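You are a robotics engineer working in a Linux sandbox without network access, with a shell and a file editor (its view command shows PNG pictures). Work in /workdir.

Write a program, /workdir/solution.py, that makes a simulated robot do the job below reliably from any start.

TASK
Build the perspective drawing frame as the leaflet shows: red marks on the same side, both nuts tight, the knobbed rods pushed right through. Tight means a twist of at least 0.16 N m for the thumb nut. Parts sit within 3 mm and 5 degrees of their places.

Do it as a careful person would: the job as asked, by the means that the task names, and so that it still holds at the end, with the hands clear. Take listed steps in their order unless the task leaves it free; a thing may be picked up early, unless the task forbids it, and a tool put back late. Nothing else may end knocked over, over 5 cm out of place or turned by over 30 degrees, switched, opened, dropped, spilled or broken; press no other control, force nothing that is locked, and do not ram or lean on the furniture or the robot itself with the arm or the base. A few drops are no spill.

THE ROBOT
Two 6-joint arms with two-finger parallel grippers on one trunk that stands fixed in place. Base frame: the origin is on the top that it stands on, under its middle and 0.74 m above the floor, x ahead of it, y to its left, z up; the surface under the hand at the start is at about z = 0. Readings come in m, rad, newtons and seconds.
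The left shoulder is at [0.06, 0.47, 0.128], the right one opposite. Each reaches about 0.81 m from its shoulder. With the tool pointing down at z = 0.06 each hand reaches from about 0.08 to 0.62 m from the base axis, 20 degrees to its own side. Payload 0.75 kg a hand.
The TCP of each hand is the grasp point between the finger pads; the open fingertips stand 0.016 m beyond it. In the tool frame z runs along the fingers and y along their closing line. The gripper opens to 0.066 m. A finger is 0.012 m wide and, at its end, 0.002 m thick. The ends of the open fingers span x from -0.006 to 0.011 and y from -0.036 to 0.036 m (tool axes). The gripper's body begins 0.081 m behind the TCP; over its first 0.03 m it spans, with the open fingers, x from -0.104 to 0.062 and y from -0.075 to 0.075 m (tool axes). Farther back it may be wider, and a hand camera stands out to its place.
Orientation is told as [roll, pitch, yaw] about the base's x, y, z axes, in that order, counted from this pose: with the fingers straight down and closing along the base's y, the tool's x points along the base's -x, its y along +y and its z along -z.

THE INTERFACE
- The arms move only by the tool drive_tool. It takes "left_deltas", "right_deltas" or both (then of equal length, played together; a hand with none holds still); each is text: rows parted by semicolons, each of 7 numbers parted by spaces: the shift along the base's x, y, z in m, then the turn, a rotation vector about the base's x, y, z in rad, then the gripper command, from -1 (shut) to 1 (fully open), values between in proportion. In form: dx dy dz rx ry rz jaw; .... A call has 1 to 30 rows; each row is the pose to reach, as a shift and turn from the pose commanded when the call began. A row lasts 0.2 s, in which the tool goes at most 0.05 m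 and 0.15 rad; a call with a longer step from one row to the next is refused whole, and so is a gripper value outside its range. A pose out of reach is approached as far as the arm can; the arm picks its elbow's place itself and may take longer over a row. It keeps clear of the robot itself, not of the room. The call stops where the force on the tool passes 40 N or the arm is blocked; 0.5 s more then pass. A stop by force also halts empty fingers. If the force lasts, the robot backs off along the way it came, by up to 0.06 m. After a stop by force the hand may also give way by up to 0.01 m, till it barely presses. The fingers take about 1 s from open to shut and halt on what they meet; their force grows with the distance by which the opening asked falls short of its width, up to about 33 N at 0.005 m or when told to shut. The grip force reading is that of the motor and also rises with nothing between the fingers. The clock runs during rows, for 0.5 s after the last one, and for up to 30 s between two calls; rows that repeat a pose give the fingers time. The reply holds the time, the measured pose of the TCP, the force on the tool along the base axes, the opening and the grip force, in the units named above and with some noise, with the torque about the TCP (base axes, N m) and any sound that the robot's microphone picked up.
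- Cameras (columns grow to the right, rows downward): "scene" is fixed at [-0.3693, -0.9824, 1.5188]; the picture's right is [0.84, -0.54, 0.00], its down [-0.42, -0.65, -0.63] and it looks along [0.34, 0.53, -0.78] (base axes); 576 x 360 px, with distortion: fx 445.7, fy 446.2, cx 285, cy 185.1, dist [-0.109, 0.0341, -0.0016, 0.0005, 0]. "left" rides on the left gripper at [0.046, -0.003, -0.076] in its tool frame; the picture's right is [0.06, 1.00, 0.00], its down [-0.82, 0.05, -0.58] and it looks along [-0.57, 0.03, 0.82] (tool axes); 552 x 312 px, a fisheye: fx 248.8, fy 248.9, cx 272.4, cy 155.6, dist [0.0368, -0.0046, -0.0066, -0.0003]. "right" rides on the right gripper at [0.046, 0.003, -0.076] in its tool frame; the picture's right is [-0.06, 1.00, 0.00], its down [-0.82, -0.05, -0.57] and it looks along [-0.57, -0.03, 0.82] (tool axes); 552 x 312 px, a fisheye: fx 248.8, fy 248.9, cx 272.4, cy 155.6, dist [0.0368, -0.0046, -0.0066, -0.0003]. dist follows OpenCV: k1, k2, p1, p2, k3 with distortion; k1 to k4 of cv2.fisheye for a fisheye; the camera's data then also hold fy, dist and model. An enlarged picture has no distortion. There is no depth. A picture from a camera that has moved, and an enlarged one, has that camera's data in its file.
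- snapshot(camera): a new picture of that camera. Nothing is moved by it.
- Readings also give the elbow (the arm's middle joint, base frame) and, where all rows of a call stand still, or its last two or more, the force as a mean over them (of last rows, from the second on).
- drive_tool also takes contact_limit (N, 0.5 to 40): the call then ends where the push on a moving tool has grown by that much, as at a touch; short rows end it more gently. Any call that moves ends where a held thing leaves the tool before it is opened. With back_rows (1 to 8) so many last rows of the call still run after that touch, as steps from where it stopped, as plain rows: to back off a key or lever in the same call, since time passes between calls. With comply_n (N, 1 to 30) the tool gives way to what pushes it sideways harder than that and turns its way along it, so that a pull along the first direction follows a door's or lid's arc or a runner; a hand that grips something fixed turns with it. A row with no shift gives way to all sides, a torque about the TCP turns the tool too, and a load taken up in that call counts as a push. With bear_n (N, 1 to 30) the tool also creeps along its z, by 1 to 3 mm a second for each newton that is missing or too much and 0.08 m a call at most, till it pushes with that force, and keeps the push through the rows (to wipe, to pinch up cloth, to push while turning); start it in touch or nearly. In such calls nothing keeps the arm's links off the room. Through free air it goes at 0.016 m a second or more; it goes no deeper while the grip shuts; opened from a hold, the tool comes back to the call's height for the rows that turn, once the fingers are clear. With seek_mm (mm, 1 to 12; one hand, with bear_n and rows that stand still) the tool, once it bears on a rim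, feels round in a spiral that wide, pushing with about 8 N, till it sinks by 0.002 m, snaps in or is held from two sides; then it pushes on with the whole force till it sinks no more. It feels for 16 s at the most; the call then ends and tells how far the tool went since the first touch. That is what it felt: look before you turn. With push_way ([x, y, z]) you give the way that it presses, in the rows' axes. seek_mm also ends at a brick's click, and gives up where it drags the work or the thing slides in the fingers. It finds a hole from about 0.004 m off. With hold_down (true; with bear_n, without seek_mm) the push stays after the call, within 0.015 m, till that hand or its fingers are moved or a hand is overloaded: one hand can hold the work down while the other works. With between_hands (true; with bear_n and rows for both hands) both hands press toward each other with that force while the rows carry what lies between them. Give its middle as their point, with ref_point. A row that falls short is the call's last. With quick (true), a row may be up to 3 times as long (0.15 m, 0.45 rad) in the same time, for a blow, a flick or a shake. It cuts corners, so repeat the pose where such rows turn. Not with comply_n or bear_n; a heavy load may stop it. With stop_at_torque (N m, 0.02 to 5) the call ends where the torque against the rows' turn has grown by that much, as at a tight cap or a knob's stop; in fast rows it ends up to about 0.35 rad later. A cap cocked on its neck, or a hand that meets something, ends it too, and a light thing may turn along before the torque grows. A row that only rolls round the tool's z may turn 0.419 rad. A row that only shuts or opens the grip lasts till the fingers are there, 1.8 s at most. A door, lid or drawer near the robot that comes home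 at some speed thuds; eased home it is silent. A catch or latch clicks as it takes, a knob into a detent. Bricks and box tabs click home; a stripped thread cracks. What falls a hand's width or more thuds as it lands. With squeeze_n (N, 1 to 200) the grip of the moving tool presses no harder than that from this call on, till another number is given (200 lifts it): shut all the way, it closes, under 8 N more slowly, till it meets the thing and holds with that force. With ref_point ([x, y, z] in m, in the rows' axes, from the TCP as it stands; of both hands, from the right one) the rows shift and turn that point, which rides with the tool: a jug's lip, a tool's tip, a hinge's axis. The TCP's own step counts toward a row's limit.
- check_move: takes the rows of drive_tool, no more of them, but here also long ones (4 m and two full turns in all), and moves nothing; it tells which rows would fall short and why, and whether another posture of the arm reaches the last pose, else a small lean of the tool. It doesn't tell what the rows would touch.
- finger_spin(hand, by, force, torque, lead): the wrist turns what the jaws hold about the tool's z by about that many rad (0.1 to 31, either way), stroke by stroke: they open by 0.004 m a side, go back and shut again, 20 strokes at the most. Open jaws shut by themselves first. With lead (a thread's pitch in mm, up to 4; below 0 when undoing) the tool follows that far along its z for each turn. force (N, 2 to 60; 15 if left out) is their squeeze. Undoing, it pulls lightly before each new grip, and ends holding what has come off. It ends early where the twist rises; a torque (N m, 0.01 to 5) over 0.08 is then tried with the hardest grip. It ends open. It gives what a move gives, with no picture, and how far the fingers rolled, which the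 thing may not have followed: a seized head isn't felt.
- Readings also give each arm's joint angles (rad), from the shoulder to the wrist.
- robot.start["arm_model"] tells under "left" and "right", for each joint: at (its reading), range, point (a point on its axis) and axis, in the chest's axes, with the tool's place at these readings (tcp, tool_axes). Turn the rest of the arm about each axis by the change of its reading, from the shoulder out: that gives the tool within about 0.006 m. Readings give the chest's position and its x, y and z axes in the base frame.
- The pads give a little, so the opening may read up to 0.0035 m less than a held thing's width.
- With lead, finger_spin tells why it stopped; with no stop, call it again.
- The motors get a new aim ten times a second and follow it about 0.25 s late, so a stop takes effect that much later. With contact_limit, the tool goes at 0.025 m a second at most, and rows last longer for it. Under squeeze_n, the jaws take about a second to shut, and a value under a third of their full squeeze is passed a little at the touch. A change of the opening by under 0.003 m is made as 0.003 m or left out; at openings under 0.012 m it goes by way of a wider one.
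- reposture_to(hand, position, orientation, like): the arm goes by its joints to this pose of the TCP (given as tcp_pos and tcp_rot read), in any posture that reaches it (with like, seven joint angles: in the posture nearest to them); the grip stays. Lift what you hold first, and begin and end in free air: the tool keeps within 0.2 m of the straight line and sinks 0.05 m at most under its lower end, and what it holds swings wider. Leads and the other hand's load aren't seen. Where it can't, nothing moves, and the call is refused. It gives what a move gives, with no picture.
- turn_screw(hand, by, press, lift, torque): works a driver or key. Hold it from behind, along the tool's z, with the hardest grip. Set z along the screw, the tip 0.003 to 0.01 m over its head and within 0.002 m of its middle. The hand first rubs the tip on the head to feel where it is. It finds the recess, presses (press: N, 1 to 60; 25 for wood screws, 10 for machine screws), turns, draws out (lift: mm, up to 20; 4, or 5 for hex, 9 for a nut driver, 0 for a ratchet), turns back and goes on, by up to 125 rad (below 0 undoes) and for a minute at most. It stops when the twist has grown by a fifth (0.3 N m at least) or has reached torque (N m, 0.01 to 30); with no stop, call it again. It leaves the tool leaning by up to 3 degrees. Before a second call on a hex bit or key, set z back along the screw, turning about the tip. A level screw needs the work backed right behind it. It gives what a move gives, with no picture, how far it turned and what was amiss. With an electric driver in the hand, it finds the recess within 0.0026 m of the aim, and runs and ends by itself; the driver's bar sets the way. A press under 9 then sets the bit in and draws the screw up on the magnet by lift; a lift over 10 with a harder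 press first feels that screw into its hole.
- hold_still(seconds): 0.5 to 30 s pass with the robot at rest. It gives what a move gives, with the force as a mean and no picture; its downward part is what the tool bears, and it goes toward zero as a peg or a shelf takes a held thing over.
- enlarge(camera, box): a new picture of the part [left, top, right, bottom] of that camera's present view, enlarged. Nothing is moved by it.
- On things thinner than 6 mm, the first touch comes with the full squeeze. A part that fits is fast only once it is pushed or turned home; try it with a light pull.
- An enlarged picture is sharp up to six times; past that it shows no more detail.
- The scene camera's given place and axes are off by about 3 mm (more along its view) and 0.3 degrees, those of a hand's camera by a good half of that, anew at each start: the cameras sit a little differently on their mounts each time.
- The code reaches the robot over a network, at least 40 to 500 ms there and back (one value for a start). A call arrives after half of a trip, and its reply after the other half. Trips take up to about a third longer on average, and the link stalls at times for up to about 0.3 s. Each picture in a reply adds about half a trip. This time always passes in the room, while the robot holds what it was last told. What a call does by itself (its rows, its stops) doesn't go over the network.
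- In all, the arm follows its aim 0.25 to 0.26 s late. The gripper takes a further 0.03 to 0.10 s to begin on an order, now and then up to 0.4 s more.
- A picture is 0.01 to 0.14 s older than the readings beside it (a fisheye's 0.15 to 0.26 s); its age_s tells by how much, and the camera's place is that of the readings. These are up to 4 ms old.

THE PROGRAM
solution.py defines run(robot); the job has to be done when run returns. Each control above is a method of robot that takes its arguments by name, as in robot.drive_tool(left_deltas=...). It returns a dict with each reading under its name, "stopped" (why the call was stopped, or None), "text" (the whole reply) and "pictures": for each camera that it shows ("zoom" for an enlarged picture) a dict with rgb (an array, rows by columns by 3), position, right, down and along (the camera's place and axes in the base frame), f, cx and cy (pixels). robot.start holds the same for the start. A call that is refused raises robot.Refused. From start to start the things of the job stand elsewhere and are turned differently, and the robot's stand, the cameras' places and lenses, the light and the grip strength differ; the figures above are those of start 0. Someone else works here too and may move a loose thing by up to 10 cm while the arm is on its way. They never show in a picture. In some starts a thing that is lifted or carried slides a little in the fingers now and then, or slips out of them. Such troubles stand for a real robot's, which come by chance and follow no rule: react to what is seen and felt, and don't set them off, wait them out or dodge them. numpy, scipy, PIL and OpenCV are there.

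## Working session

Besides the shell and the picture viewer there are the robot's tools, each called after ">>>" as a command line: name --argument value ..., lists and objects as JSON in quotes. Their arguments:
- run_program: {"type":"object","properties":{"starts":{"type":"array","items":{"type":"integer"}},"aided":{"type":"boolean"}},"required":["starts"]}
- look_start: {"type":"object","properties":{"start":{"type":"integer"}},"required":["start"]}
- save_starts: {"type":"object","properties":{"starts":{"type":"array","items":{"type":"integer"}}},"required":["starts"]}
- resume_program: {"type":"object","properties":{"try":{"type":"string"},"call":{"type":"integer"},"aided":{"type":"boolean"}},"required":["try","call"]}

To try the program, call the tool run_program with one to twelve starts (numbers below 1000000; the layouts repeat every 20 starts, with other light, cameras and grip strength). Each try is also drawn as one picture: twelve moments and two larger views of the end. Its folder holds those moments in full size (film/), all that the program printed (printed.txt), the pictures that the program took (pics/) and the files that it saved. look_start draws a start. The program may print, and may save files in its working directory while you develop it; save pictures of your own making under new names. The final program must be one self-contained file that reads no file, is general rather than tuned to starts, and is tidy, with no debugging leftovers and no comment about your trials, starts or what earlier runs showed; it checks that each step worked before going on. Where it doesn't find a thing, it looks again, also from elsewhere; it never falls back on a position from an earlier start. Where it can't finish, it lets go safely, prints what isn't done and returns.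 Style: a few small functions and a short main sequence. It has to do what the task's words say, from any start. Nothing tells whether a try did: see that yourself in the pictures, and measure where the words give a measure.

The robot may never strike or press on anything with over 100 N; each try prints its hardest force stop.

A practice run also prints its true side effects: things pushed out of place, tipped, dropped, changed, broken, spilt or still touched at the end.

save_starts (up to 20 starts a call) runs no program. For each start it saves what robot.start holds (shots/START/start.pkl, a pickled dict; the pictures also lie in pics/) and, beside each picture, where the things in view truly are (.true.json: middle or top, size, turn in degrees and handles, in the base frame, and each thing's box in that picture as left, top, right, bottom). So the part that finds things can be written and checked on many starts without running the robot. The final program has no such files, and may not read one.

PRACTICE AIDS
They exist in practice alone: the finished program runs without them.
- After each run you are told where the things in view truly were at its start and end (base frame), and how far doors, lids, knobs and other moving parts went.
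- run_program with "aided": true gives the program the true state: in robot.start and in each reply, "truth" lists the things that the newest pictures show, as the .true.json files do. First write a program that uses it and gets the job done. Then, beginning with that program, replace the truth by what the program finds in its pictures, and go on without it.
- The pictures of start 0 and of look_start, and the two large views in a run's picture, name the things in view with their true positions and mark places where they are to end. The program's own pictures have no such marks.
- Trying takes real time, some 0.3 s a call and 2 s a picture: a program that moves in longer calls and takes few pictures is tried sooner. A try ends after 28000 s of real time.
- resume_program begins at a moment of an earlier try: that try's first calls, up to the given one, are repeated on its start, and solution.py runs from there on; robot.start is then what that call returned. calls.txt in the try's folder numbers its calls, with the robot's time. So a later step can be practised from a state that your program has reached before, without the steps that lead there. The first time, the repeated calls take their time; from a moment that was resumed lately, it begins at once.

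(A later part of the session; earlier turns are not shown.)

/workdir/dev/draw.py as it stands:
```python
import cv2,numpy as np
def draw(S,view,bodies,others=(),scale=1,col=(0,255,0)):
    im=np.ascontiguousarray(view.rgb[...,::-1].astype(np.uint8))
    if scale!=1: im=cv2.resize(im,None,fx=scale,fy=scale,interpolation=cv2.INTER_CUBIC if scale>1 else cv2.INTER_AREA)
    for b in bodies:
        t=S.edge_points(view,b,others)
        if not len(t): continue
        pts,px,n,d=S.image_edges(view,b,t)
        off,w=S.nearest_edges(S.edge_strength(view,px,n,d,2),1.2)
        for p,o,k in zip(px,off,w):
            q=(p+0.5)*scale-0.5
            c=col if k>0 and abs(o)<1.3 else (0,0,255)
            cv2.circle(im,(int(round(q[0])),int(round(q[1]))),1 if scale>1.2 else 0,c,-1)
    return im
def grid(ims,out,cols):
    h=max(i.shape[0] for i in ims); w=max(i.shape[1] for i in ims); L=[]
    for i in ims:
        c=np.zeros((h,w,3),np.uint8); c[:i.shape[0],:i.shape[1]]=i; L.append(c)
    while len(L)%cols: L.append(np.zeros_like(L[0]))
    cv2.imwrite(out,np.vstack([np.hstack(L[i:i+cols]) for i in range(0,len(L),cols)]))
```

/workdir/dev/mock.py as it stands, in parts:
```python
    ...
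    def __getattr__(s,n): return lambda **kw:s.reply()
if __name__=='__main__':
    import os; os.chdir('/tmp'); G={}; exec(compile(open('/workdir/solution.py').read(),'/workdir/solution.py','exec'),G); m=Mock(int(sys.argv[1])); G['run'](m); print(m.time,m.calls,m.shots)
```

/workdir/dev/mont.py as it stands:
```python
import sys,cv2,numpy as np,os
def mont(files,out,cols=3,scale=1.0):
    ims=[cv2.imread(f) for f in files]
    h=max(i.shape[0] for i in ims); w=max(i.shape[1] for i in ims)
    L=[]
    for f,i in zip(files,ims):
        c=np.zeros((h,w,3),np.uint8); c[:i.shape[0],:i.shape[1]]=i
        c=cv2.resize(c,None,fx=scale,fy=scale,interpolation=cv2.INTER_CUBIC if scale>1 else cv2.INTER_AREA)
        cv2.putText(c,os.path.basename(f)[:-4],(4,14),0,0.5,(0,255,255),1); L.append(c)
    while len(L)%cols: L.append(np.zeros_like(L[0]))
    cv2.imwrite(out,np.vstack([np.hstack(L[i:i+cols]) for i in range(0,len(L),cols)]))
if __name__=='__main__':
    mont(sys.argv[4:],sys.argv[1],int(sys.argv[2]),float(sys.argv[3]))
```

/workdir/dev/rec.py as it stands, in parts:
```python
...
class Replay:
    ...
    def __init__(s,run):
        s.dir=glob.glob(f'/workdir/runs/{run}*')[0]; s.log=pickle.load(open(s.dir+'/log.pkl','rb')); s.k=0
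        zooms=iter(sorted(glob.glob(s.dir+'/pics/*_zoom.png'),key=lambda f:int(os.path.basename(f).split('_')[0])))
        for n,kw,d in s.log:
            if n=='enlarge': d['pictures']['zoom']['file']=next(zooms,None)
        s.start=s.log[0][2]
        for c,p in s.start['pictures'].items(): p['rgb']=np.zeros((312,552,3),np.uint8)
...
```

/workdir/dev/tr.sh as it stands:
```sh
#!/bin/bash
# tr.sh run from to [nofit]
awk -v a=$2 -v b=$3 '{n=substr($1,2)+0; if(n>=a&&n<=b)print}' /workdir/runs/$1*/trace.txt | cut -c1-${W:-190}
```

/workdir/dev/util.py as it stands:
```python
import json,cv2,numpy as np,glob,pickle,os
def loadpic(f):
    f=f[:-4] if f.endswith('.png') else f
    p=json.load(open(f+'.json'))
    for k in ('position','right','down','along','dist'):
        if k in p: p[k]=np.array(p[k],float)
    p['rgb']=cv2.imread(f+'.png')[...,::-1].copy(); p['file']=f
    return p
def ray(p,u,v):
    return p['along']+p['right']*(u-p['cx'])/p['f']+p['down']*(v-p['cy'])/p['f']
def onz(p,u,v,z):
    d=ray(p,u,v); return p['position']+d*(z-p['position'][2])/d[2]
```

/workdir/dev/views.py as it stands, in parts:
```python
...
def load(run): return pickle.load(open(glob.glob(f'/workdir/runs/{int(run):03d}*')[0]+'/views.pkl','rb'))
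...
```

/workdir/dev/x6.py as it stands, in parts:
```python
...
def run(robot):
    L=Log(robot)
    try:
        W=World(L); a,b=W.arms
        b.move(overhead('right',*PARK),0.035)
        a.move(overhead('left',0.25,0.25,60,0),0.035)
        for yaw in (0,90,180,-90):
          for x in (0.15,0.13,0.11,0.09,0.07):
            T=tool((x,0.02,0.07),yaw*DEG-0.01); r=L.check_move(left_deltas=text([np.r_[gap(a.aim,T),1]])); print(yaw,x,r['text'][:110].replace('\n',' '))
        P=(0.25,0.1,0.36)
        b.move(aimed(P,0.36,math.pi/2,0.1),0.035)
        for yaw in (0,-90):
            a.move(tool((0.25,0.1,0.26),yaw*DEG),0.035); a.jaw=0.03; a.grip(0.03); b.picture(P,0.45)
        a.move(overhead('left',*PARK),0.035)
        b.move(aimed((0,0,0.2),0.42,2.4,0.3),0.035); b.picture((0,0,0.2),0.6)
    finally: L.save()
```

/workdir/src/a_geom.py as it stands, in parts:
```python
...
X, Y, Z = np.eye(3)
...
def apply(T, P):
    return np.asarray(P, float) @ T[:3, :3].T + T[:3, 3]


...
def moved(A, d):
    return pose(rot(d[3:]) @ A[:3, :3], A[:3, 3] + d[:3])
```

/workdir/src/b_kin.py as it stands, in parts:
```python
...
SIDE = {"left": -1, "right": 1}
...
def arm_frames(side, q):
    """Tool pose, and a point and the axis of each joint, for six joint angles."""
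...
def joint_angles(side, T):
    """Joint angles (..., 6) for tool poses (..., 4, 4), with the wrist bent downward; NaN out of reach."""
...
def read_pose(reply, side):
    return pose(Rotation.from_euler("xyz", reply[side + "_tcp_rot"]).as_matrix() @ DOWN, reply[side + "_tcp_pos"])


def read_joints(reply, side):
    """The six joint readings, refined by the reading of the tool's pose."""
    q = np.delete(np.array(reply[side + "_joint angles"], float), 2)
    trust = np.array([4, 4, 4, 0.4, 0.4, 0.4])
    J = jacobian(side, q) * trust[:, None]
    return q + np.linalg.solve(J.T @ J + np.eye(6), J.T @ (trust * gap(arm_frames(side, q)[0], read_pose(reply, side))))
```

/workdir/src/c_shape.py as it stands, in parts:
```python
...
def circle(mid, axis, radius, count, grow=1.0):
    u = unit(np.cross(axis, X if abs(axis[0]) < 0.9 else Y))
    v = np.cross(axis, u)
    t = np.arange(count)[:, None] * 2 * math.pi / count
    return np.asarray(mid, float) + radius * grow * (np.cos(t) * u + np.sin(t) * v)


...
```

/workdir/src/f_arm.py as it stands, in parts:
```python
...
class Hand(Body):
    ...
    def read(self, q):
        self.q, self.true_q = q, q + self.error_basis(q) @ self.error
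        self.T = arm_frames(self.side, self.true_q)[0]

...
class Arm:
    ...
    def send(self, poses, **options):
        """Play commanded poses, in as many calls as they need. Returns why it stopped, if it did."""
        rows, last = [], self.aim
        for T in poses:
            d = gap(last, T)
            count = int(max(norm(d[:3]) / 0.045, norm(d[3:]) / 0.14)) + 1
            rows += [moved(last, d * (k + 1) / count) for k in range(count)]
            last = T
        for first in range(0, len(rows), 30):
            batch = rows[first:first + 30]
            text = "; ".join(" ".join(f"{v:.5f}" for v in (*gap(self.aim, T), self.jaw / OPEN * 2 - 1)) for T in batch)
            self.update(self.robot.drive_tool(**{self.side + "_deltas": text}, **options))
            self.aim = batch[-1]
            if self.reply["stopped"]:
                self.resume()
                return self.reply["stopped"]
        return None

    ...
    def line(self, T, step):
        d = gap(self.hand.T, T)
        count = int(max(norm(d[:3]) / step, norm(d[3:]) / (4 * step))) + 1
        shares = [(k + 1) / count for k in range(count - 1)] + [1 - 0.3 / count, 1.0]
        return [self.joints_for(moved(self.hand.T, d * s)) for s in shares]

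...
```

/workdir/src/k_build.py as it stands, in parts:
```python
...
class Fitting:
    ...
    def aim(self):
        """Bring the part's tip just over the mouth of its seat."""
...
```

```bash
cd /workdir; dev/tr.sh 014_start10 354 384 | cut -c1-160; ls runs/014_start10/o03[4-9]*; python3 dev/mont.py v/a.png 4 0.8 runs/014_start10/o0343.jpg runs/014_start10/o0357.jpg runs/014_start10/o0359.jpg runs/014_start10/o0375.jpg
```

```text
[354 1134s] fetch -> opening 14.3
[355 1136s]    r n7 to (401.1 -356.0 70.0) miss (0.6 -0.4 1.6)(-0.0 0.1 -0.4) F(-0.8 -0.1 -3.1) op 14.3  
[356 1139s]    r n6 to (310.1 -314.9 86.6) miss (1.6 0.7 2.8)(0.8 -1.0 0.4) F(4.0 0.3 -1.8) op 14.3  
[357 1139s]    fit@357 board 0.79x43 moved (-0.0 0.2 0.4)(0.0 0.1 -0.0) 
[357 1139s]    fit@357 knobbed rod 0.88x73 moved (-1.4 1.2 1.9)(1.3 0.1 0.9) 
[357 1139s] look -> True off (-10.6 -2.2 241.1)(-1.2 2.1 1.3)
[358 1141s]    r n4 to (308.5 -298.1 86.7) miss (-0.1 -0.3 0.8)(0.3 0.1 0.0) F(4.1 -1.1 -2.0) op 14.3  
[359 1141s]    fit@359 board 0.53x60 moved (0.5 0.1 0.3)(0.0 -0.0 -0.1) REJECTED
[359 1141s]    fit@359 knobbed rod 0.61x158 moved (-0.0 0.3 -0.6)(-0.3 -0.0 -0.0) 
[359 1141s] look -> False off (-1.2 0.7 225.0)(0.1 0.1 0.0)
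[360 1143s]    r n3 to (307.8 -289.5 86.8) miss (0.1 0.5 -2.3)(0.1 0.8 -0.6) F(-2.8 -1.8 -0.5) op 14.3  
[361 1144s]    r n2 to (307.8 -289.5 86.8) miss (0.2 -0.2 1.9)(-0.1 -0.9 0.4) F(1.2 0.5 -2.6) op 14.3  
[362 1146s]    r n2 to (307.8 -289.5 86.8) miss (-0.3 0.4 -2.0)(0.0 0.5 -0.2) F(-2.7 -0.3 1.0) op 14.3  
[363 1147s]    r n2 to (307.8 -289.5 86.8) miss (-0.1 0.2 0.4)(0.1 -0.3 0.4) F(1.1 1.4 -3.4) op 14.3  
[363 1147s] aim -> (-0.5 -1.6 214.8)(-0.4 0.0 0.3)
[364 1149s]    r n4 to (306.4 -274.5 86.8) miss (-2.5 2.1 -0.5)(-0.0 0.7 0.3) F(-3.3 -2.6 -1.2) op 14.3 push 
[364 1149s] advance -> 200 True (0.3 -3.7 197.7)(-0.3 0.1 -0.7)
[366 1158s]    r n34 to (291.9 -110.2 86.8) miss (-1.8 -3.2 -1.9)(-0.5 0.3 0.2) F(-3.6 -5.3 2.4) op 14.3 push 
[366 1158s] feel (3, 0.002) at (3.9 -3.2 38.1)(-0.2 -0.5 -0.4)
[367 1164s]    r n25 to (292.2 -113.3 86.8) miss (-2.7 -2.1 -2.1)(-0.5 0.7 0.2) F(0.6 0.6 -3.1) op 14.3 push 
[368 1165s]    r n3 to (291.9 -110.2 86.8) miss (-1.9 -1.6 -2.2)(-0.2 0.3 0.3) F(-2.1 -1.9 2.1) op 14.3 push 
[368 1165s] advance -> 35 True (3.0 -3.2 36.4)(-0.3 -0.2 -0.3)
[369 1167s]    r n5 to (290.6 -95.2 86.8) miss (-0.1 -8.0 -1.1)(-0.8 0.4 0.2) F(-5.4 -13.3 6.7) op 14.3 push 
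[369 1167s] feel (3, 0.002) at (4.0 -1.8 28.1)(-0.2 -0.7 -0.5)
[370 1173s]    r n25 to (291.3 -103.3 86.8) miss (-2.7 -3.0 -2.4)(-0.6 0.5 0.2) F(0.2 0.0 -3.9) op 14.3 push 
[371 1175s]    r n4 to (290.6 -95.2 86.8) miss (0.6 -8.1 -1.7)(-0.7 0.7 -0.1) F(-7.2 -17.6 10.7) op 14.3 push 
[371 1175s] feel (4, 0.004) at (4.2 0.3 28.3)(0.1 -0.6 -0.8)
[372 1181s]    r n25 to (291.4 -103.5 86.8) miss (-3.2 -1.9 -2.4)(-0.6 0.4 0.2) F(-1.4 -0.8 -4.4) op 14.3 push 
[373 1183s]    r n4 to (290.6 -95.2 86.8) miss (0.2 -8.1 -2.1)(-0.7 0.5 0.1) F(-5.7 -15.6 10.0) op 14.3 push 
[373 1183s] advance -> 20 False (4.6 -1.2 28.3)(-0.1 -0.6 -0.6)
[374 1190s]    r n28 to (310.1 -316.4 86.8) miss (0.0 1.5 0.8)(-0.0 -0.0 -0.1) F(3.9 0.1 -1.2) op 14.3  
[375 1190s]    fit@375 board 0.75x40 moved (-0.5 -0.1 -0.3)(-0.0 0.2 -0.0) 
[375 1190s]    fit@375 knobbed rod 0.81x74 moved (0.3 0.4 1.9)(1.4 0.1 -0.2) 
[375 1190s] look -> True off (-6.6 2.6 241.0)(0.3 1.5 0.2)
[376 1192s]    r n4 to (308.5 -298.6 87.1) miss (-0.9 -1.1 -0.5)(0.1 0.1 0.0) F(-0.4 -1.1 -2.9) op 14.3  
[377 1192s]    fit@377 board 0.48x66 moved (0.6 -0.1 0.6)(0.0 -0.1 -0.1) REJECTED
[377 1192s]    fit@377 knobbed rod 0.75x153 moved (-0.0 0.5 -0.5)(-0.2 0.0 0.0) 
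[377 1192s] look -> False off (0.8 -0.5 225.5)(0.0 0.0 -0.0)
[378 1194s]    r n3 to (307.7 -290.2 87.4) miss (-0.8 -0.7 -2.1)(-0.1 0.3 0.1) F(-2.7 -1.2 0.9) op 14.3  
[379 1195s]    r n2 to (307.7 -290.2 87.4) miss (-0.2 0.1 0.5)(0.1 0.0 -0.1) F(0.5 -1.5 -2.1) op 14.3  
[380 1197s]    r n2 to (307.7 -290.2 87.4) miss (-0.4 -0.5 -1.8)(-0.2 0.3 0.1) F(-2.6 -0.8 0.4) op 14.3  
[381 1198s]    r n2 to (307.7 -290.2 87.4) miss (0.8 1.0 1.3)(0.4 -0.0 -0.3) F(3.5 0.0 -1.8) op 14.3  
[381 1198s] aim -> (-2.9 2.0 214.0)(0.3 0.4 0.1)
[382 1200s]    r n4 to (306.3 -275.3 87.4) miss (-1.6 1.5 -0.9)(0.1 0.6 0.2) F(-2.0 -1.7 0.0) op 14.3 push 
[382 1200s] advance -> 200 True (0.2 -2.2 198.3)(-0.2 0.2 -0.6)
[384 1208s]    r n34 to (291.9 -110.9 87.4) miss (-1.2 -4.3 -1.9)(-0.3 0.6 0.2) F(-2.9 -3.8 1.2) op 14.3 push 
[384 1208s] feel (3, 0.002) at (3.0 -2.4 39.2)(-0.2 -0.3 -0.6)
runs/014_start10/o0343.jpg
runs/014_start10/o0347.jpg
runs/014_start10/o0349.jpg
runs/014_start10/o0357.jpg
runs/014_start10/o0359.jpg
runs/014_start10/o0375.jpg
runs/014_start10/o0377.jpg
runs/014_start10/o0390.jpg
runs/014_start10/o0392.jpg
```

View /workdir/v/a.png

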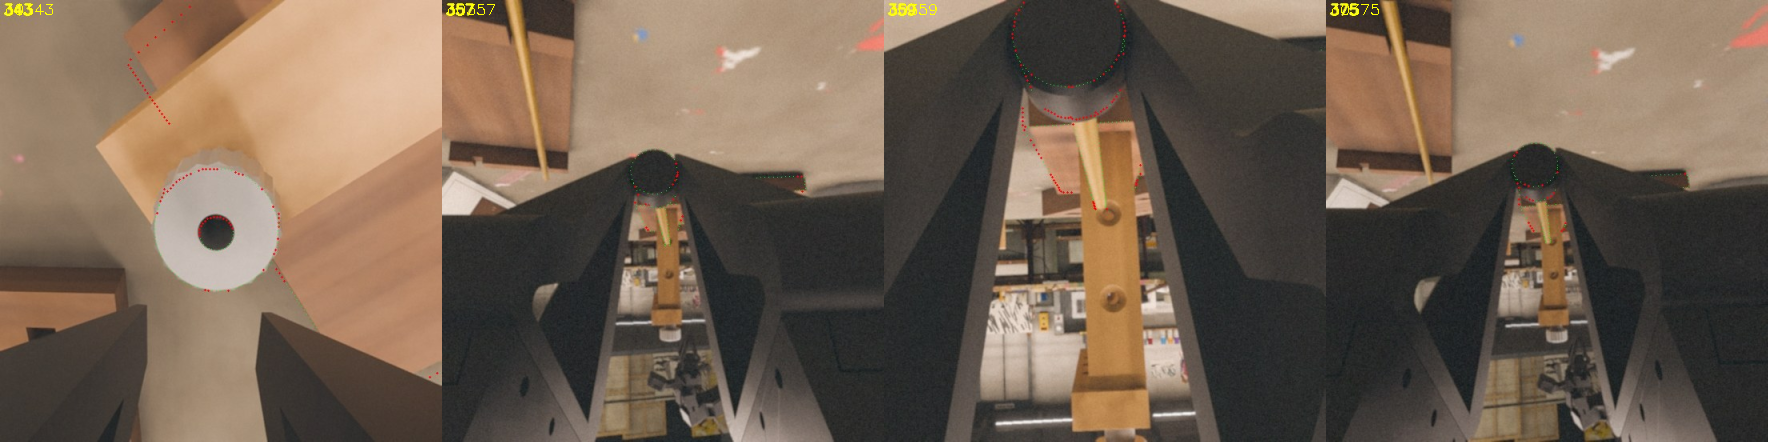

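```bash
cd /workdir; ls runs/014_start10/o02[0-9]*.jpg runs/014_start11/o01[6-9]*.jpg runs/014_start11/o02*.jpg | sed 's/runs.014_//' | tr '\n' ' '; python3 dev/mont.py v/a.png 4 0.8 runs/014_start10/o0250.jpg runs/014_start10/o0252.jpg runs/014_start10/o0261.jpg runs/014_start10/o0277.jpg runs/014_start10/o0279.jpg runs/014_start11/o0189.jpg runs/014_start11/o0191.jpg runs/014_start11/o0204.jpg
```

```text
start10/o0204.jpg start10/o0206.jpg start10/o0215.jpg start10/o0217.jpg start10/o0228.jpg start10/o0230.jpg start10/o0235.jpg start10/o0240.jpg start10/o0242.jpg start10/o0250.jpg start10/o0252.jpg start10/o0261.jpg start10/o0267.jpg start10/o0269.jpg start10/o0278.jpg start10/o0280.jpg start10/o0289.jpg start10/o0294.jpg start10/o0296.jpg start11/o0163.jpg start11/o0165.jpg start11/o0172.jpg start11/o0178.jpg start11/o0180.jpg start11/o0189.jpg start11/o0191.jpg start11/o0204.jpg [ WARN:0@0.012] global loadsave.cpp:275 findDecoder imread_('runs/014_start10/o0277.jpg'): can't open/read file: check file path/integrity
[ WARN:0@0.012] global loadsave.cpp:275 findDecoder imread_('runs/014_start10/o0279.jpg'): can't open/read file: check file path/integrity
Traceback (most recent call last):
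  File "/workdir/dev/mont.py", line 13, in <module>
    mont(sys.argv[4:],sys.argv[1],int(sys.argv[2]),float(sys.argv[3]))
    ~~~~^^^^^^^^^^^^^^^^^^^^^^^^^^^^^^^^^^^^^^^^^^^^^^^^^^^^^^^^^^^^^^
  File "/workdir/dev/mont.py", line 4, in mont
    h=max(i.shape[0] for i in ims); w=max(i.shape[1] for i in ims)
  File "/workdir/dev/mont.py", line 4, in <genexpr>
    h=max(i.shape[0] for i in ims); w=max(i.shape[1] for i in ims)
          ^^^^^^^
AttributeError: 'NoneType' object has no attribute 'shape'
```

```bash
cd /workdir; cat > dev/ov.sh <<'E'
#!/bin/bash
# ov.sh run cols scale calls...  (nearest overlay at or after each call)
d=$(ls -d /workdir/runs/$1* | head -1); c=$2; s=$3; shift 3; F=()
for n in "$@"; do f=$(ls $d/o*.jpg | awk -F/ -v n=$n '{k=substr($NF,2,4)+0; if(k>=n){print; exit}}'); [ -n "$f" ] && F+=($f); done
python3 /workdir/dev/mont.py /workdir/v/a.png $c $s "${F[@]}"
E
chmod +x dev/ov.sh; python3 dev/mont.py v/a.png 4 0.8 runs/014_start10/o0250.jpg runs/014_start10/o0252.jpg runs/014_start10/o0278.jpg runs/014_start10/o0280.jpg runs/014_start11/o0189.jpg runs/014_start11/o0191.jpg runs/014_start11/o0204.jpg runs/014_start10/o0289.jpg
```

```text
(no output)
```

View /workdir/v/a.png

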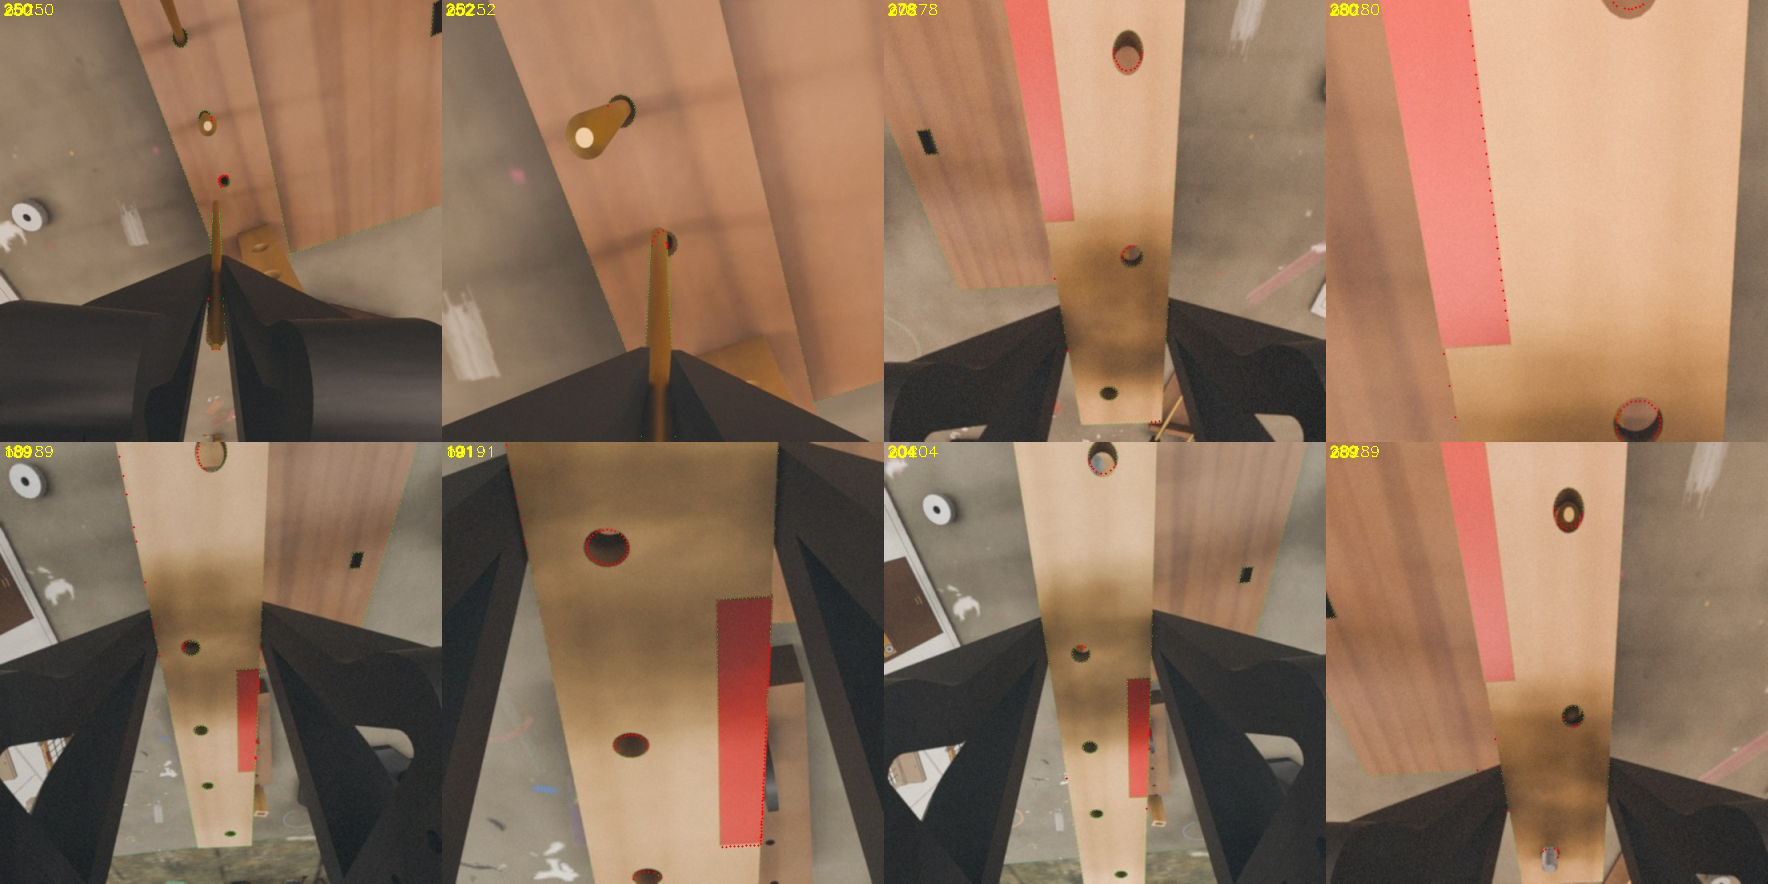

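```bash
cd /workdir; cat > dev/tru.py <<'E'
"""tru.py run name calls...: truth in the board's frame"""
import sys,pickle,glob,numpy as np
L=pickle.load(open(glob.glob(f'/workdir/runs/{sys.argv[1]}*')[0]+'/log.pkl','rb')); B=None; last={}
lo,hi=(int(sys.argv[3]),int(sys.argv[4])) if len(sys.argv)>3 else (0,1e9)
for k,(n,kw,d) in enumerate(L):
    tr=d.get('truth') or []
    for t in tr:
        if 'board' in t['name']: B=t
    if lo<=k<=hi and n=='enlarge':
        c,s=np.cos(np.radians(B['yaw'])),np.sin(np.radians(B['yaw'])); out=[]
        for t in tr:
            if any(w in t['name'] for w in sys.argv[2].split(',')):
                p=(np.array(t['centre'])-[*B['centre'][:2],0])*1e3; q=(c*p[0]+s*p[1],-s*p[0]+c*p[1],p[2])
                if abs(q[0])<250 and abs(q[1])<150: out.append(f"{t['name'].split()[0][:3]}({q[0]:.1f} {q[1]:.1f} {q[2]:.0f} t{t['tilt']} y{t['yaw']-B['yaw']:.0f})")
        if out: print(k,B['centre'][:2],B['yaw'],' '.join(out))
E
python3 dev/tru.py 014_start11 plain,rail 130 210; python3 dev/tru.py 014_start10 plain,rail,nut 200 345; python3 - <<'E'
import pickle
L=pickle.load(open('/workdir/runs/014_start10/log.pkl','rb')); print([t for t in L[316][2]['truth']]); print([k for k in L[309][2] if not k.startswith(('left','right'))])
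E
```

```text
130 [0.217, 0.039] -94.0 pla(39.0 72.9 92 t2 y223) pla(-238.4 12.4 85 t2 y6)
132 [0.217, 0.039] -94.0 pla(39.0 72.9 92 t2 y223) pla(-238.4 12.4 85 t2 y6)
139 [0.217, 0.039] -94.0 pla(39.0 72.9 92 t2 y223) pla(0.6 77.2 142 t1 y0) pla(-238.4 12.4 85 t2 y6)
141 [0.217, 0.039] -94.0 pla(39.0 72.9 92 t2 y223) pla(3.7 76.4 124 t0 y0) pla(-238.4 12.4 85 t2 y6)
148 [0.217, 0.039] -94.0 pla(39.0 72.9 92 t2 y223) pla(0.8 74.2 92 t0 y0) pla(-238.4 12.4 85 t2 y6)
153 [0.217, 0.039] -94.0 pla(39.0 72.9 92 t2 y223) pla(4.5 78.5 92 t4 y0) pla(-238.4 12.4 85 t2 y6)
155 [0.217, 0.039] -94.0 pla(39.0 72.9 92 t2 y223) pla(4.5 78.5 92 t4 y0) pla(-238.4 12.4 85 t2 y6)
163 [0.217, 0.039] -94.0 pla(39.0 72.9 92 t2 y223) pla(4.5 78.5 92 t4 y0) pla(-36.0 70.7 140 t1 y-3)
165 [0.217, 0.039] -94.0 pla(39.0 72.9 92 t2 y223) pla(4.5 78.5 92 t4 y0) pla(-40.3 74.4 127 t1 y-3)
172 [0.217, 0.039] -94.0 pla(39.0 72.9 92 t2 y223) pla(4.5 78.5 92 t4 y0) pla(-39.3 74.4 92 t0 y-4)
178 [0.217, 0.039] -94.0 pla(39.0 72.9 92 t2 y223) pla(4.5 78.5 92 t4 y0) pla(-36.3 74.6 92 t3 y-4)
180 [0.217, 0.039] -94.0 pla(39.0 72.9 92 t2 y223) pla(4.5 78.5 92 t4 y0) pla(-36.3 74.6 92 t3 y-4)
189 [0.217, 0.039] -94.0 pla(39.0 72.9 92 t2 y223) pla(4.5 78.5 92 t4 y0) pla(-36.3 74.6 92 t3 y-4) hea(-7.0 71.7 206 t2 y1)
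191 [0.217, 0.039] -94.0 pla(39.0 72.9 92 t2 y223) pla(4.5 78.5 92 t4 y0) pla(-36.3 74.6 92 t3 y-4) hea(-5.7 66.8 190 t1 y0)
204 [0.217, 0.039] -94.0 pla(41.1 72.0 92 t2 y223) pla(4.5 78.5 92 t4 y-1) pla(-36.3 74.6 92 t3 y-4) hea(0.2 68.2 223 t7 y-1)
204 [0.213, 0.04] -84.0 pla(44.1 74.8 92 t3 y-1)
206 [0.213, 0.04] -84.0 pla(44.1 74.8 92 t3 y-1)
215 [0.213, 0.04] -84.0 pla(44.1 74.8 92 t3 y-1) pla(-2.7 88.8 128 t3 y20)
217 [0.213, 0.04] -84.0 pla(44.1 74.8 92 t3 y-1) pla(1.7 83.3 116 t3 y15)
228 [0.213, 0.04] -84.0 pla(44.1 74.8 92 t3 y-1) pla(-1.3 73.5 142 t6 y9)
230 [0.213, 0.04] -84.0 pla(44.1 74.8 92 t3 y-1) pla(1.9 75.2 128 t3 y10)
235 [0.213, 0.04] -84.0 pla(44.1 74.8 92 t3 y-1) pla(0.8 74.3 92 t1 y9)
240 [0.213, 0.04] -84.0 pla(44.1 74.8 92 t3 y-1) pla(1.8 74.2 92 t1 y9)
242 [0.213, 0.04] -84.0 pla(44.1 74.8 92 t3 y-1) pla(1.8 74.2 92 t1 y9)
250 [0.213, 0.04] -84.0 pla(44.1 74.8 92 t3 y-1) pla(1.8 74.2 92 t1 y9) pla(-43.2 86.0 131 t3 y43)
252 [0.213, 0.04] -84.0 pla(44.1 74.8 92 t3 y-1) pla(1.8 74.2 92 t1 y9) pla(-35.1 77.1 122 t1 y43)
261 [0.213, 0.04] -84.0 pla(44.1 74.8 92 t3 y-1) pla(1.8 74.2 92 t1 y9) pla(-37.4 74.3 92 t2 y40)
267 [0.213, 0.04] -84.0 pla(44.1 74.8 92 t3 y-1) pla(1.8 74.2 92 t1 y9) pla(-37.4 74.3 92 t2 y40)
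269 [0.213, 0.04] -84.0 pla(44.1 74.8 92 t3 y-1) pla(1.8 74.2 92 t1 y9) pla(-37.4 74.3 92 t2 y40)
278 [0.213, 0.04] -84.0 pla(44.1 74.8 92 t3 y-1) pla(1.8 74.2 92 t1 y9) pla(-37.4 74.3 92 t2 y40) hea(-0.5 71.4 210 t2 y-1)
280 [0.213, 0.04] -84.0 pla(44.1 74.8 92 t3 y-1) pla(1.8 74.2 92 t1 y9) pla(-37.4 74.3 92 t2 y40) hea(-2.4 72.7 196 t1 y-1)
289 [0.213, 0.04] -84.0 pla(41.0 74.1 92 t0 y-1) pla(0.9 75.3 92 t0 y9) pla(-39.3 75.5 92 t0 y40) hea(1.2 69.2 165 t1 y0)
294 [0.213, 0.04] -84.0 pla(40.0 74.2 92 t0 y-1) pla(0.9 75.3 92 t0 y9) pla(-39.3 75.5 92 t0 y40) hea(1.2 69.2 165 t0 y-1)
296 [0.213, 0.04] -84.0 pla(40.0 74.2 92 t0 y-1) pla(0.9 75.3 92 t0 y9) pla(-39.3 75.5 92 t0 y40) hea(1.2 69.2 165 t0 y-1)
304 [0.213, 0.04] -84.0 pla(40.0 74.2 92 t0 y-1) pla(0.9 75.3 92 t0 y9) pla(-39.3 75.5 92 t0 y40) hea(1.2 69.2 165 t0 y-1) thu(90.4 65.9 222 t1 y248)
306 [0.213, 0.04] -84.0 pla(40.0 74.2 92 t0 y-1) pla(0.9 75.3 92 t0 y9) pla(-39.3 75.5 92 t0 y40) hea(1.2 69.2 165 t0 y-1) thu(91.3 64.8 208 t1 y247)
316 [0.213, 0.04] -84.0 pla(41.0 74.1 92 t0 y-1) pla(0.8 74.3 92 t0 y9) pla(-39.3 75.5 92 t0 y40) hea(0.1 68.4 165 t0 y0) thu(91.3 64.8 184 t0 y-36)
321 [0.213, 0.04] -84.0 pla(41.0 74.1 92 t0 y-1) pla(0.8 74.3 92 t0 y9) pla(-39.3 75.5 92 t0 y40) hea(0.1 68.4 165 t0 y0) thu(91.3 64.8 184 t0 y-36)
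323 [0.213, 0.04] -84.0 pla(41.0 74.1 92 t0 y-1) pla(0.8 74.3 92 t0 y9) pla(-39.3 75.5 92 t0 y40) hea(0.1 68.4 165 t0 y0) thu(91.3 64.8 184 t0 y-36)
331 [0.213, 0.04] -84.0 pla(41.0 74.1 92 t0 y-1) pla(0.8 74.3 92 t0 y9) pla(-39.3 75.5 92 t0 y40) hea(0.1 68.4 165 t0 y0) thu(-86.6 65.4 228 t3 y-46) thu(91.3 64.8 184 t0 y-36)
333 [0.213, 0.04] -84.0 pla(41.0 74.1 92 t0 y-1) pla(0.8 74.3 92 t0 y9) pla(-39.3 75.5 92 t0 y40) hea(0.1 68.4 165 t0 y0) thu(-91.7 64.9 202 t1 y-46) thu(91.3 64.8 184 t0 y-36)
343 [0.216, 0.038] -86.0 pla(40.3 74.4 92 t0 y-1) pla(0.2 75.2 92 t0 y-1) pla(-39.9 75.0 92 t0 y30) hea(0.9 70.1 165 t0 y-1) thu(-90.6 66.5 187 t0 y108) thu(91.7 64.8 184 t0 y-33)
[{'name': 'weighted base board', 'centre': [0.213, 0.04, 0.019], 'size': [0.24, 0.2, 0.037], 'yaw': -84.0, 'tilt': 0, 'foot_top_z': [0.0, 0.037]}, {'name': 'drilled upright', 'centre': [0.287, -0.044, 0.097], 'size': [0.022, 0.026, 0.168], 'yaw': -87.0, 'tilt': 0, 'foot_top_z': [0.013, 0.182]}, {'name': 'drilled upright', 'centre': [0.269, 0.137, 0.097], 'size': [0.022, 0.026, 0.168], 'yaw': -84.0, 'tilt': 0, 'foot_top_z': [0.013, 0.182]}, {'name': 'plain grid rod', 'centre': [0.291, 0.007, 0.092], 'size': [0.005, 0.005, 0.158], 'yaw': -85.0, 'tilt': 0, 'foot_top_z': [0.013, 0.171]}, {'name': 'plain grid rod', 'centre': [0.287, 0.047, 0.092], 'size': [0.005, 0.005, 0.158], 'yaw': -75.0, 'tilt': 0, 'foot_top_z': [0.013, 0.171]}, {'name': 'plain grid rod', 'centre': [0.284, 0.087, 0.092], 'size': [0.005, 0.005, 0.158], 'yaw': -44.0, 'tilt': 0, 'foot_top_z': [0.013, 0.171]}, {'name': 'sight post', 'centre': [0.383, 0.476, 0.031], 'size': [0.022, 0.016, 0.061], 'yaw': -2.0, 'tilt': 0, 'foot_top_z': [0.0, 0.061]}, {'name': 'peep sight', 'centre': [0.159, 0.308, 0.043], 'size': [0.036, 0.005, 0.058], 'yaw':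 -120.0, 'tilt': 0, 'foot_top_z': [0.014, 0.072]}, {'name': 'knobbed grid rod', 'centre': [0.384, -0.234, 0.02], 'size': [0.015, 0.015, 0.23], 'yaw': 165.0, 'tilt': 90, 'foot_top_z': [0.013, 0.028]}, {'name': 'knobbed grid rod', 'centre': [0.432, -0.247, 0.02], 'size': [0.015, 0.015, 0.23], 'yaw': 165.0, 'tilt': 90, 'foot_top_z': [0.013, 0.028]}, {'name': 'head rail', 'centre': [0.281, 0.047, 0.165], 'size': [0.216, 0.034, 0.016], 'yaw': -84.0, 'tilt': 0, 'foot_top_z': [0.157, 0.173]}, {'name': 'thumb nut', 'centre': [0.451, 0.078, 0.009], 'size': [0.024, 0.024, 0.017], 'yaw': 93.0, 'tilt': 0, 'foot_top_z': [0.0, 0.017]}, {'name': 'thumb nut', 'centre': [0.287, -0.044, 0.184], 'size': [0.024, 0.024, 0.017], 'yaw': -120.0, 'tilt': 0, 'foot_top_z': [0.175, 0.192]}, {'name': 'drilled stand', 'centre': [0.222, 0.347, 0.015], 'size': [0.2, 0.12, 0.03], 'yaw': -120.0, 'tilt': 0, 'foot_top_z': [0.0, 0.03]}, {'name': 'notched rest', 'centre': [0.409, -0.238, 0.012], 'size': [0.17, 0.09, 0.023], 'yaw': -105.0, 'tilt': 0, 'foot_top_z': [0.0, 0.023]}, {'name': 'leaflet', 'centre': [0.615, 0.1, 0.133], 'size': [0.42, 0.193, 0.265], 'yaw': -91.0, 'tilt': 0, 'foot_top_z': [0.0, 0.265]}]
['stopped', 'text', 'time', 'chest position', 'chest axes', 'stops so far', 'truth', 'pictures']
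```

```bash
cd /workdir; cat > dev/fr.py <<'E'
from base import *
import pickle
def moves(run):
    L=pickle.load(open(run+'/log.pkl','rb')); aim={s:read_pose(L[0][2],s) for s in SIDE}; q={s:read_joints(L[0][2],s) for s in SIDE}; ok={s:True for s in SIDE}
    pushes={int(l[1:].split()[0]) for l in open(run+'/trace.txt') if l.startswith('[') and ' push' in l}
    for k,(n,kw,d) in enumerate(L[1:],1):
        if n=='finger_spin': ok[kw['hand']]=False
        if n!='drive_tool': continue
        s='left' if 'left_deltas' in kw else 'right'
        rows=np.array([[float(x) for x in r.split()] for r in kw[s+'_deltas'].split(';')])
        c=np.array([joint_angles(s,aim[s])]+[joint_angles(s,moved(aim[s],r[:6])) for r in rows]); aim[s]=moved(aim[s],rows[-1,:6])
        if d['stopped']: ok[s]=False
        q1=read_joints(d,s)
        if ok[s] and k not in pushes and len(rows)>1 and len(rows)<30: yield k,s,c,q[s],q1,d
        q[s]=q1
if __name__=='__main__':
    import matplotlib; matplotlib.use('Agg'); import matplotlib.pyplot as plt
    runs=sys.argv[1:]; fig,ax=plt.subplots(len(runs),6,figsize=(19,3.2*len(runs)),squeeze=False)
    for r,run in enumerate(runs):
        for k,s,c,q0,q1,d in moves(glob.glob(f'/workdir/runs/{run}*')[0]):
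            T,P,A=arm_frames(s,q1); load=(np.cross(apply(T,-0.1*Z)-P,-Z)*A).sum(1); load[0]=np.hypot(*(T[:2,3]-P[0,:2]))
            for j in range(6):
                dc=np.diff(c[:,j]); big=np.flatnonzero(np.abs(dc)>3e-4)
                if len(big) and abs(q1[j]-q0[j])>1.5e-3:
                    way=np.sign(dc[big[-1]]); small=abs(q1[j]-q0[j])<0.02
                    ax[r,j].plot(load[j] if j<5 else q1[5],(c[-1,j]-q1[j])*1e3,'.' if small else 'x',color=('r' if way>0 else 'b') if s=='left' else ('orange' if way>0 else 'c'),ms=4)
    plt.tight_layout(); plt.savefig('/workdir/v/a.png',dpi=90)
E
cd dev && OMP_NUM_THREADS=1 python3 fr.py 014_start5 014_start11 014_start10
```

```text
Traceback (most recent call last):
  File "/workdir/dev/fr.py", line 17, in <module>
    import matplotlib; matplotlib.use('Agg'); import matplotlib.pyplot as plt
    ^^^^^^^^^^^^^^^^^
ModuleNotFoundError: No module named 'matplotlib'
```

```bash
cd /workdir/dev; cat >> draw.py <<'E'
def scatter(series,title='',size=(300,260),ylim=None):
    """series: list of (xs, ys, bgr)"""
    w,h=size; im=np.full((h,w,3),255,np.uint8); X=np.concatenate([s[0] for s in series]); Y=np.concatenate([s[1] for s in series])
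    if not len(X): return im
    x0,x1=X.min(),X.max()+1e-9; y0,y1=ylim or (np.percentile(Y,1),np.percentile(Y,99)+1e-9)
    f=lambda x,y:(int(10+(x-x0)/(x1-x0)*(w-20)),int(h-15-(y-y0)/(y1-y0)*(h-35)))
    cv2.line(im,f(x0,0),f(x1,0),(200,200,200),1); cv2.rectangle(im,(0,0),(w-1,h-1),(0,0,0),1)
    for xs,ys,c in series:
        for x,y in zip(xs,ys): cv2.circle(im,f(x,y),2,c,-1)
    cv2.putText(im,f'{title} x {x0:.2f}..{x1:.2f} y {y0:.0f}..{y1:.0f}',(4,13),0,0.42,(0,0,0),1); return im
E
python3 - <<'E'
s=open('fr.py').read()
s=s[:s.index("if __name__")]+'''def table(run):
    out=[]
    for k,s,c,q0,q1,d in moves(glob.glob(f'/workdir/runs/{run}*')[0]):
        T,P,A=arm_frames(s,q1); load=(np.cross(apply(T,-0.1*Z)-P,-Z)*A).sum(1); load[0]=np.hypot(*(T[:2,3]-P[0,:2])); load[5]=q1[5]
        for j in range(6):
            dc=np.diff(c[:,j]); big=np.flatnonzero(np.abs(dc)>3e-4)
            if len(big) and abs(q1[j]-q0[j])>1.5e-3: out.append((k,SIDE[s],j,np.sign(dc[big[-1]]),load[j],(c[-1,j]-q1[j])*1e3,abs(q1[j]-q0[j])*1e3))
    return np.array(out)
if __name__=='__main__':
    ims=[]
    for run in sys.argv[1:]:
        t=table(run)
        for j in range(6):
            ims.append(scatter([(t[m,4],t[m,5],c) for sd,w,c in ((-1,1,(0,0,255)),(-1,-1,(255,0,0)),(1,1,(0,170,255)),(1,-1,(200,200,0))) for m in [(t[:,1]==sd)&(t[:,2]==j)&(t[:,3]==w)]],f'q{j+1}'))
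    grid(ims,'/workdir/v/a.png',6)
'''
open('fr.py','w').write(s)
E
OMP_NUM_THREADS=1 python3 fr.py 014_start5 014_start11 014_start10
```

```text
(no output)
```

View /workdir/v/a.png

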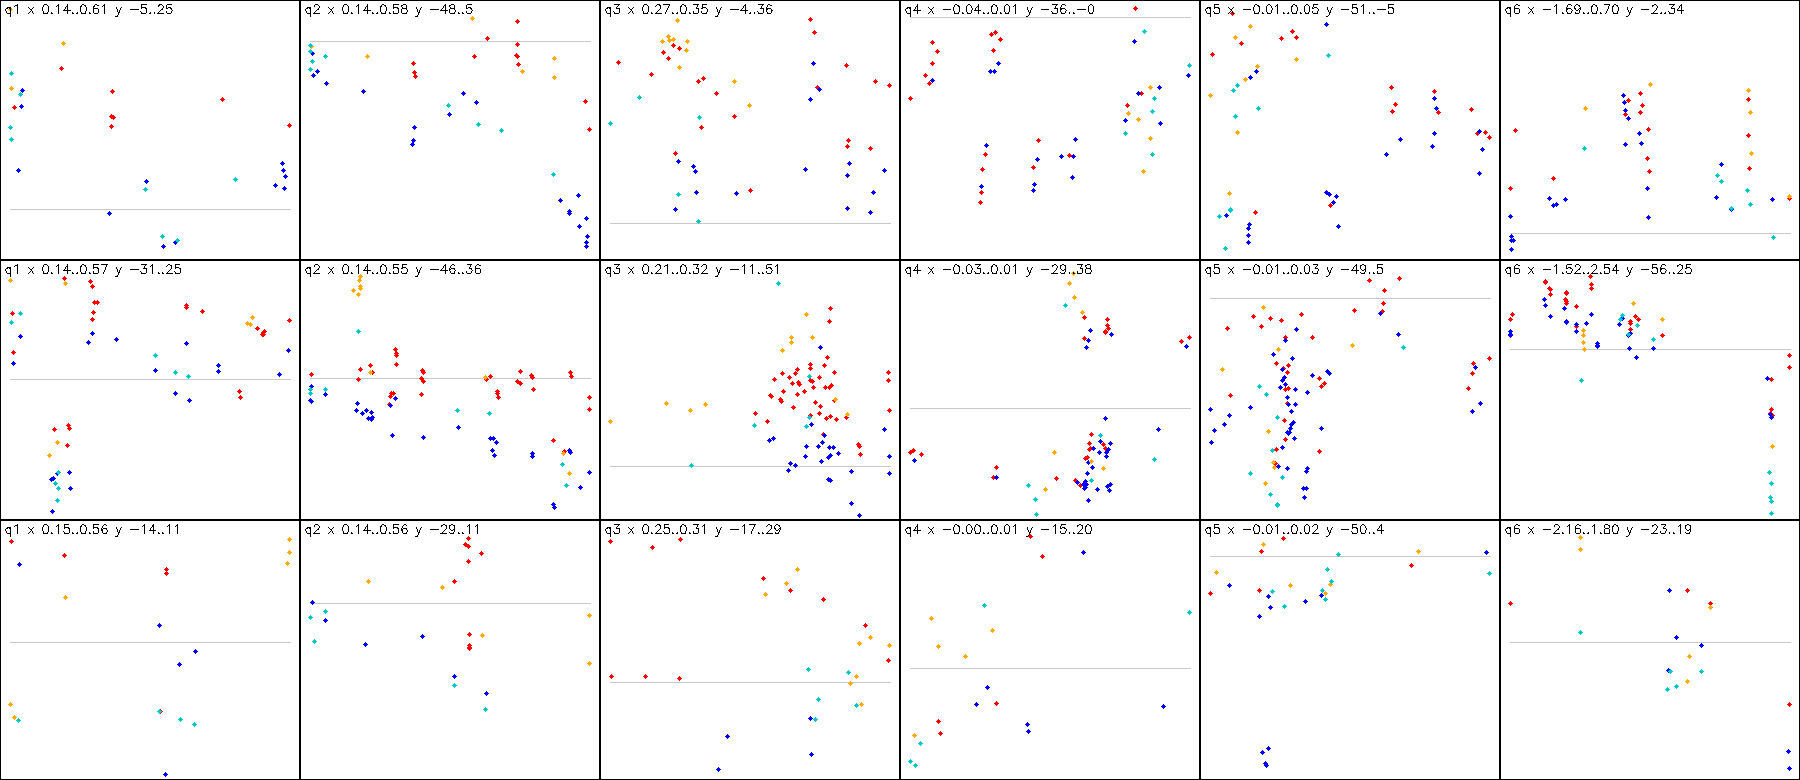

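```bash
cd /workdir/dev; cat > fr2.py <<'E'
from fr import *
D=[]
for r,run in enumerate(sys.argv[1:]):
    t=table(run)
    for sd in (-1,1):
        for j in range(6):
            u=t[(t[:,1]==sd)&(t[:,2]==j)]
            for a,b in zip(u,u[1:]):
                if b[0]-a[0]<=2 and b[6]<120: D.append((r,j,b[3]-a[3],abs(b[4]),b[5]-a[5],b[6]))
D=np.array(D); ims=[]
for j in range(6):
    d=D[D[:,1]==j]; rv=d[d[:,2]!=0]; sm=d[d[:,2]==0]
    A=np.c_[np.ones(len(rv)),rv[:,3]]; y=rv[:,4]/rv[:,2]; c=np.linalg.lstsq(A,y,rcond=None)[0]
    print(j+1,'n',len(rv),len(sm),'band',c,'mean',y.mean().round(1),'resid',(2*(y-A@c)).std().round(1),'same-dir noise',sm[:,4].std().round(1),'by run',[round(y[rv[:,0]==r].mean(),1) for r in range(len(sys.argv)-1)])
    ims.append(scatter([(rv[m,3],y[m],col) for r,col in enumerate([(0,0,255),(255,0,0),(0,160,0)]*5) for m in [rv[:,0]==r]],f'q{j+1}'))
grid(ims,'/workdir/v/a.png',6)
E
OMP_NUM_THREADS=1 python3 fr2.py 014_start5 014_start11 014_start10
```

```text
1 n 17 29 band [-0.33 23.03] mean 6.7 resid 5.7 same-dir noise 4.8 by run [np.float64(8.9), np.float64(6.4), np.float64(5.5)]
2 n 23 53 band [ 2.78 17.14] mean 8.3 resid 6.1 same-dir noise 5.6 by run [np.float64(7.7), np.float64(8.5), np.float64(10.8)]
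3 n 32 58 band [ 14.14 -25.51] mean 6.4 resid 6.0 same-dir noise 4.5 by run [np.float64(5.6), np.float64(7.4), np.float64(3.9)]
4 n 46 45 band [-0.15  6.91] mean -0.1 resid 9.3 same-dir noise 8.0 by run [np.float64(-0.7), np.float64(0.6), np.float64(-1.2)]
5 n 57 61 band [  1.78 -29.29] mean 1.6 resid 7.0 same-dir noise 6.1 by run [np.float64(1.5), np.float64(1.8), np.float64(0.6)]
6 n 28 41 band [ 3.19 -0.29] mean 2.9 resid 4.7 same-dir noise 4.2 by run [np.float64(1.6), np.float64(3.7), np.float64(5.8)]
```

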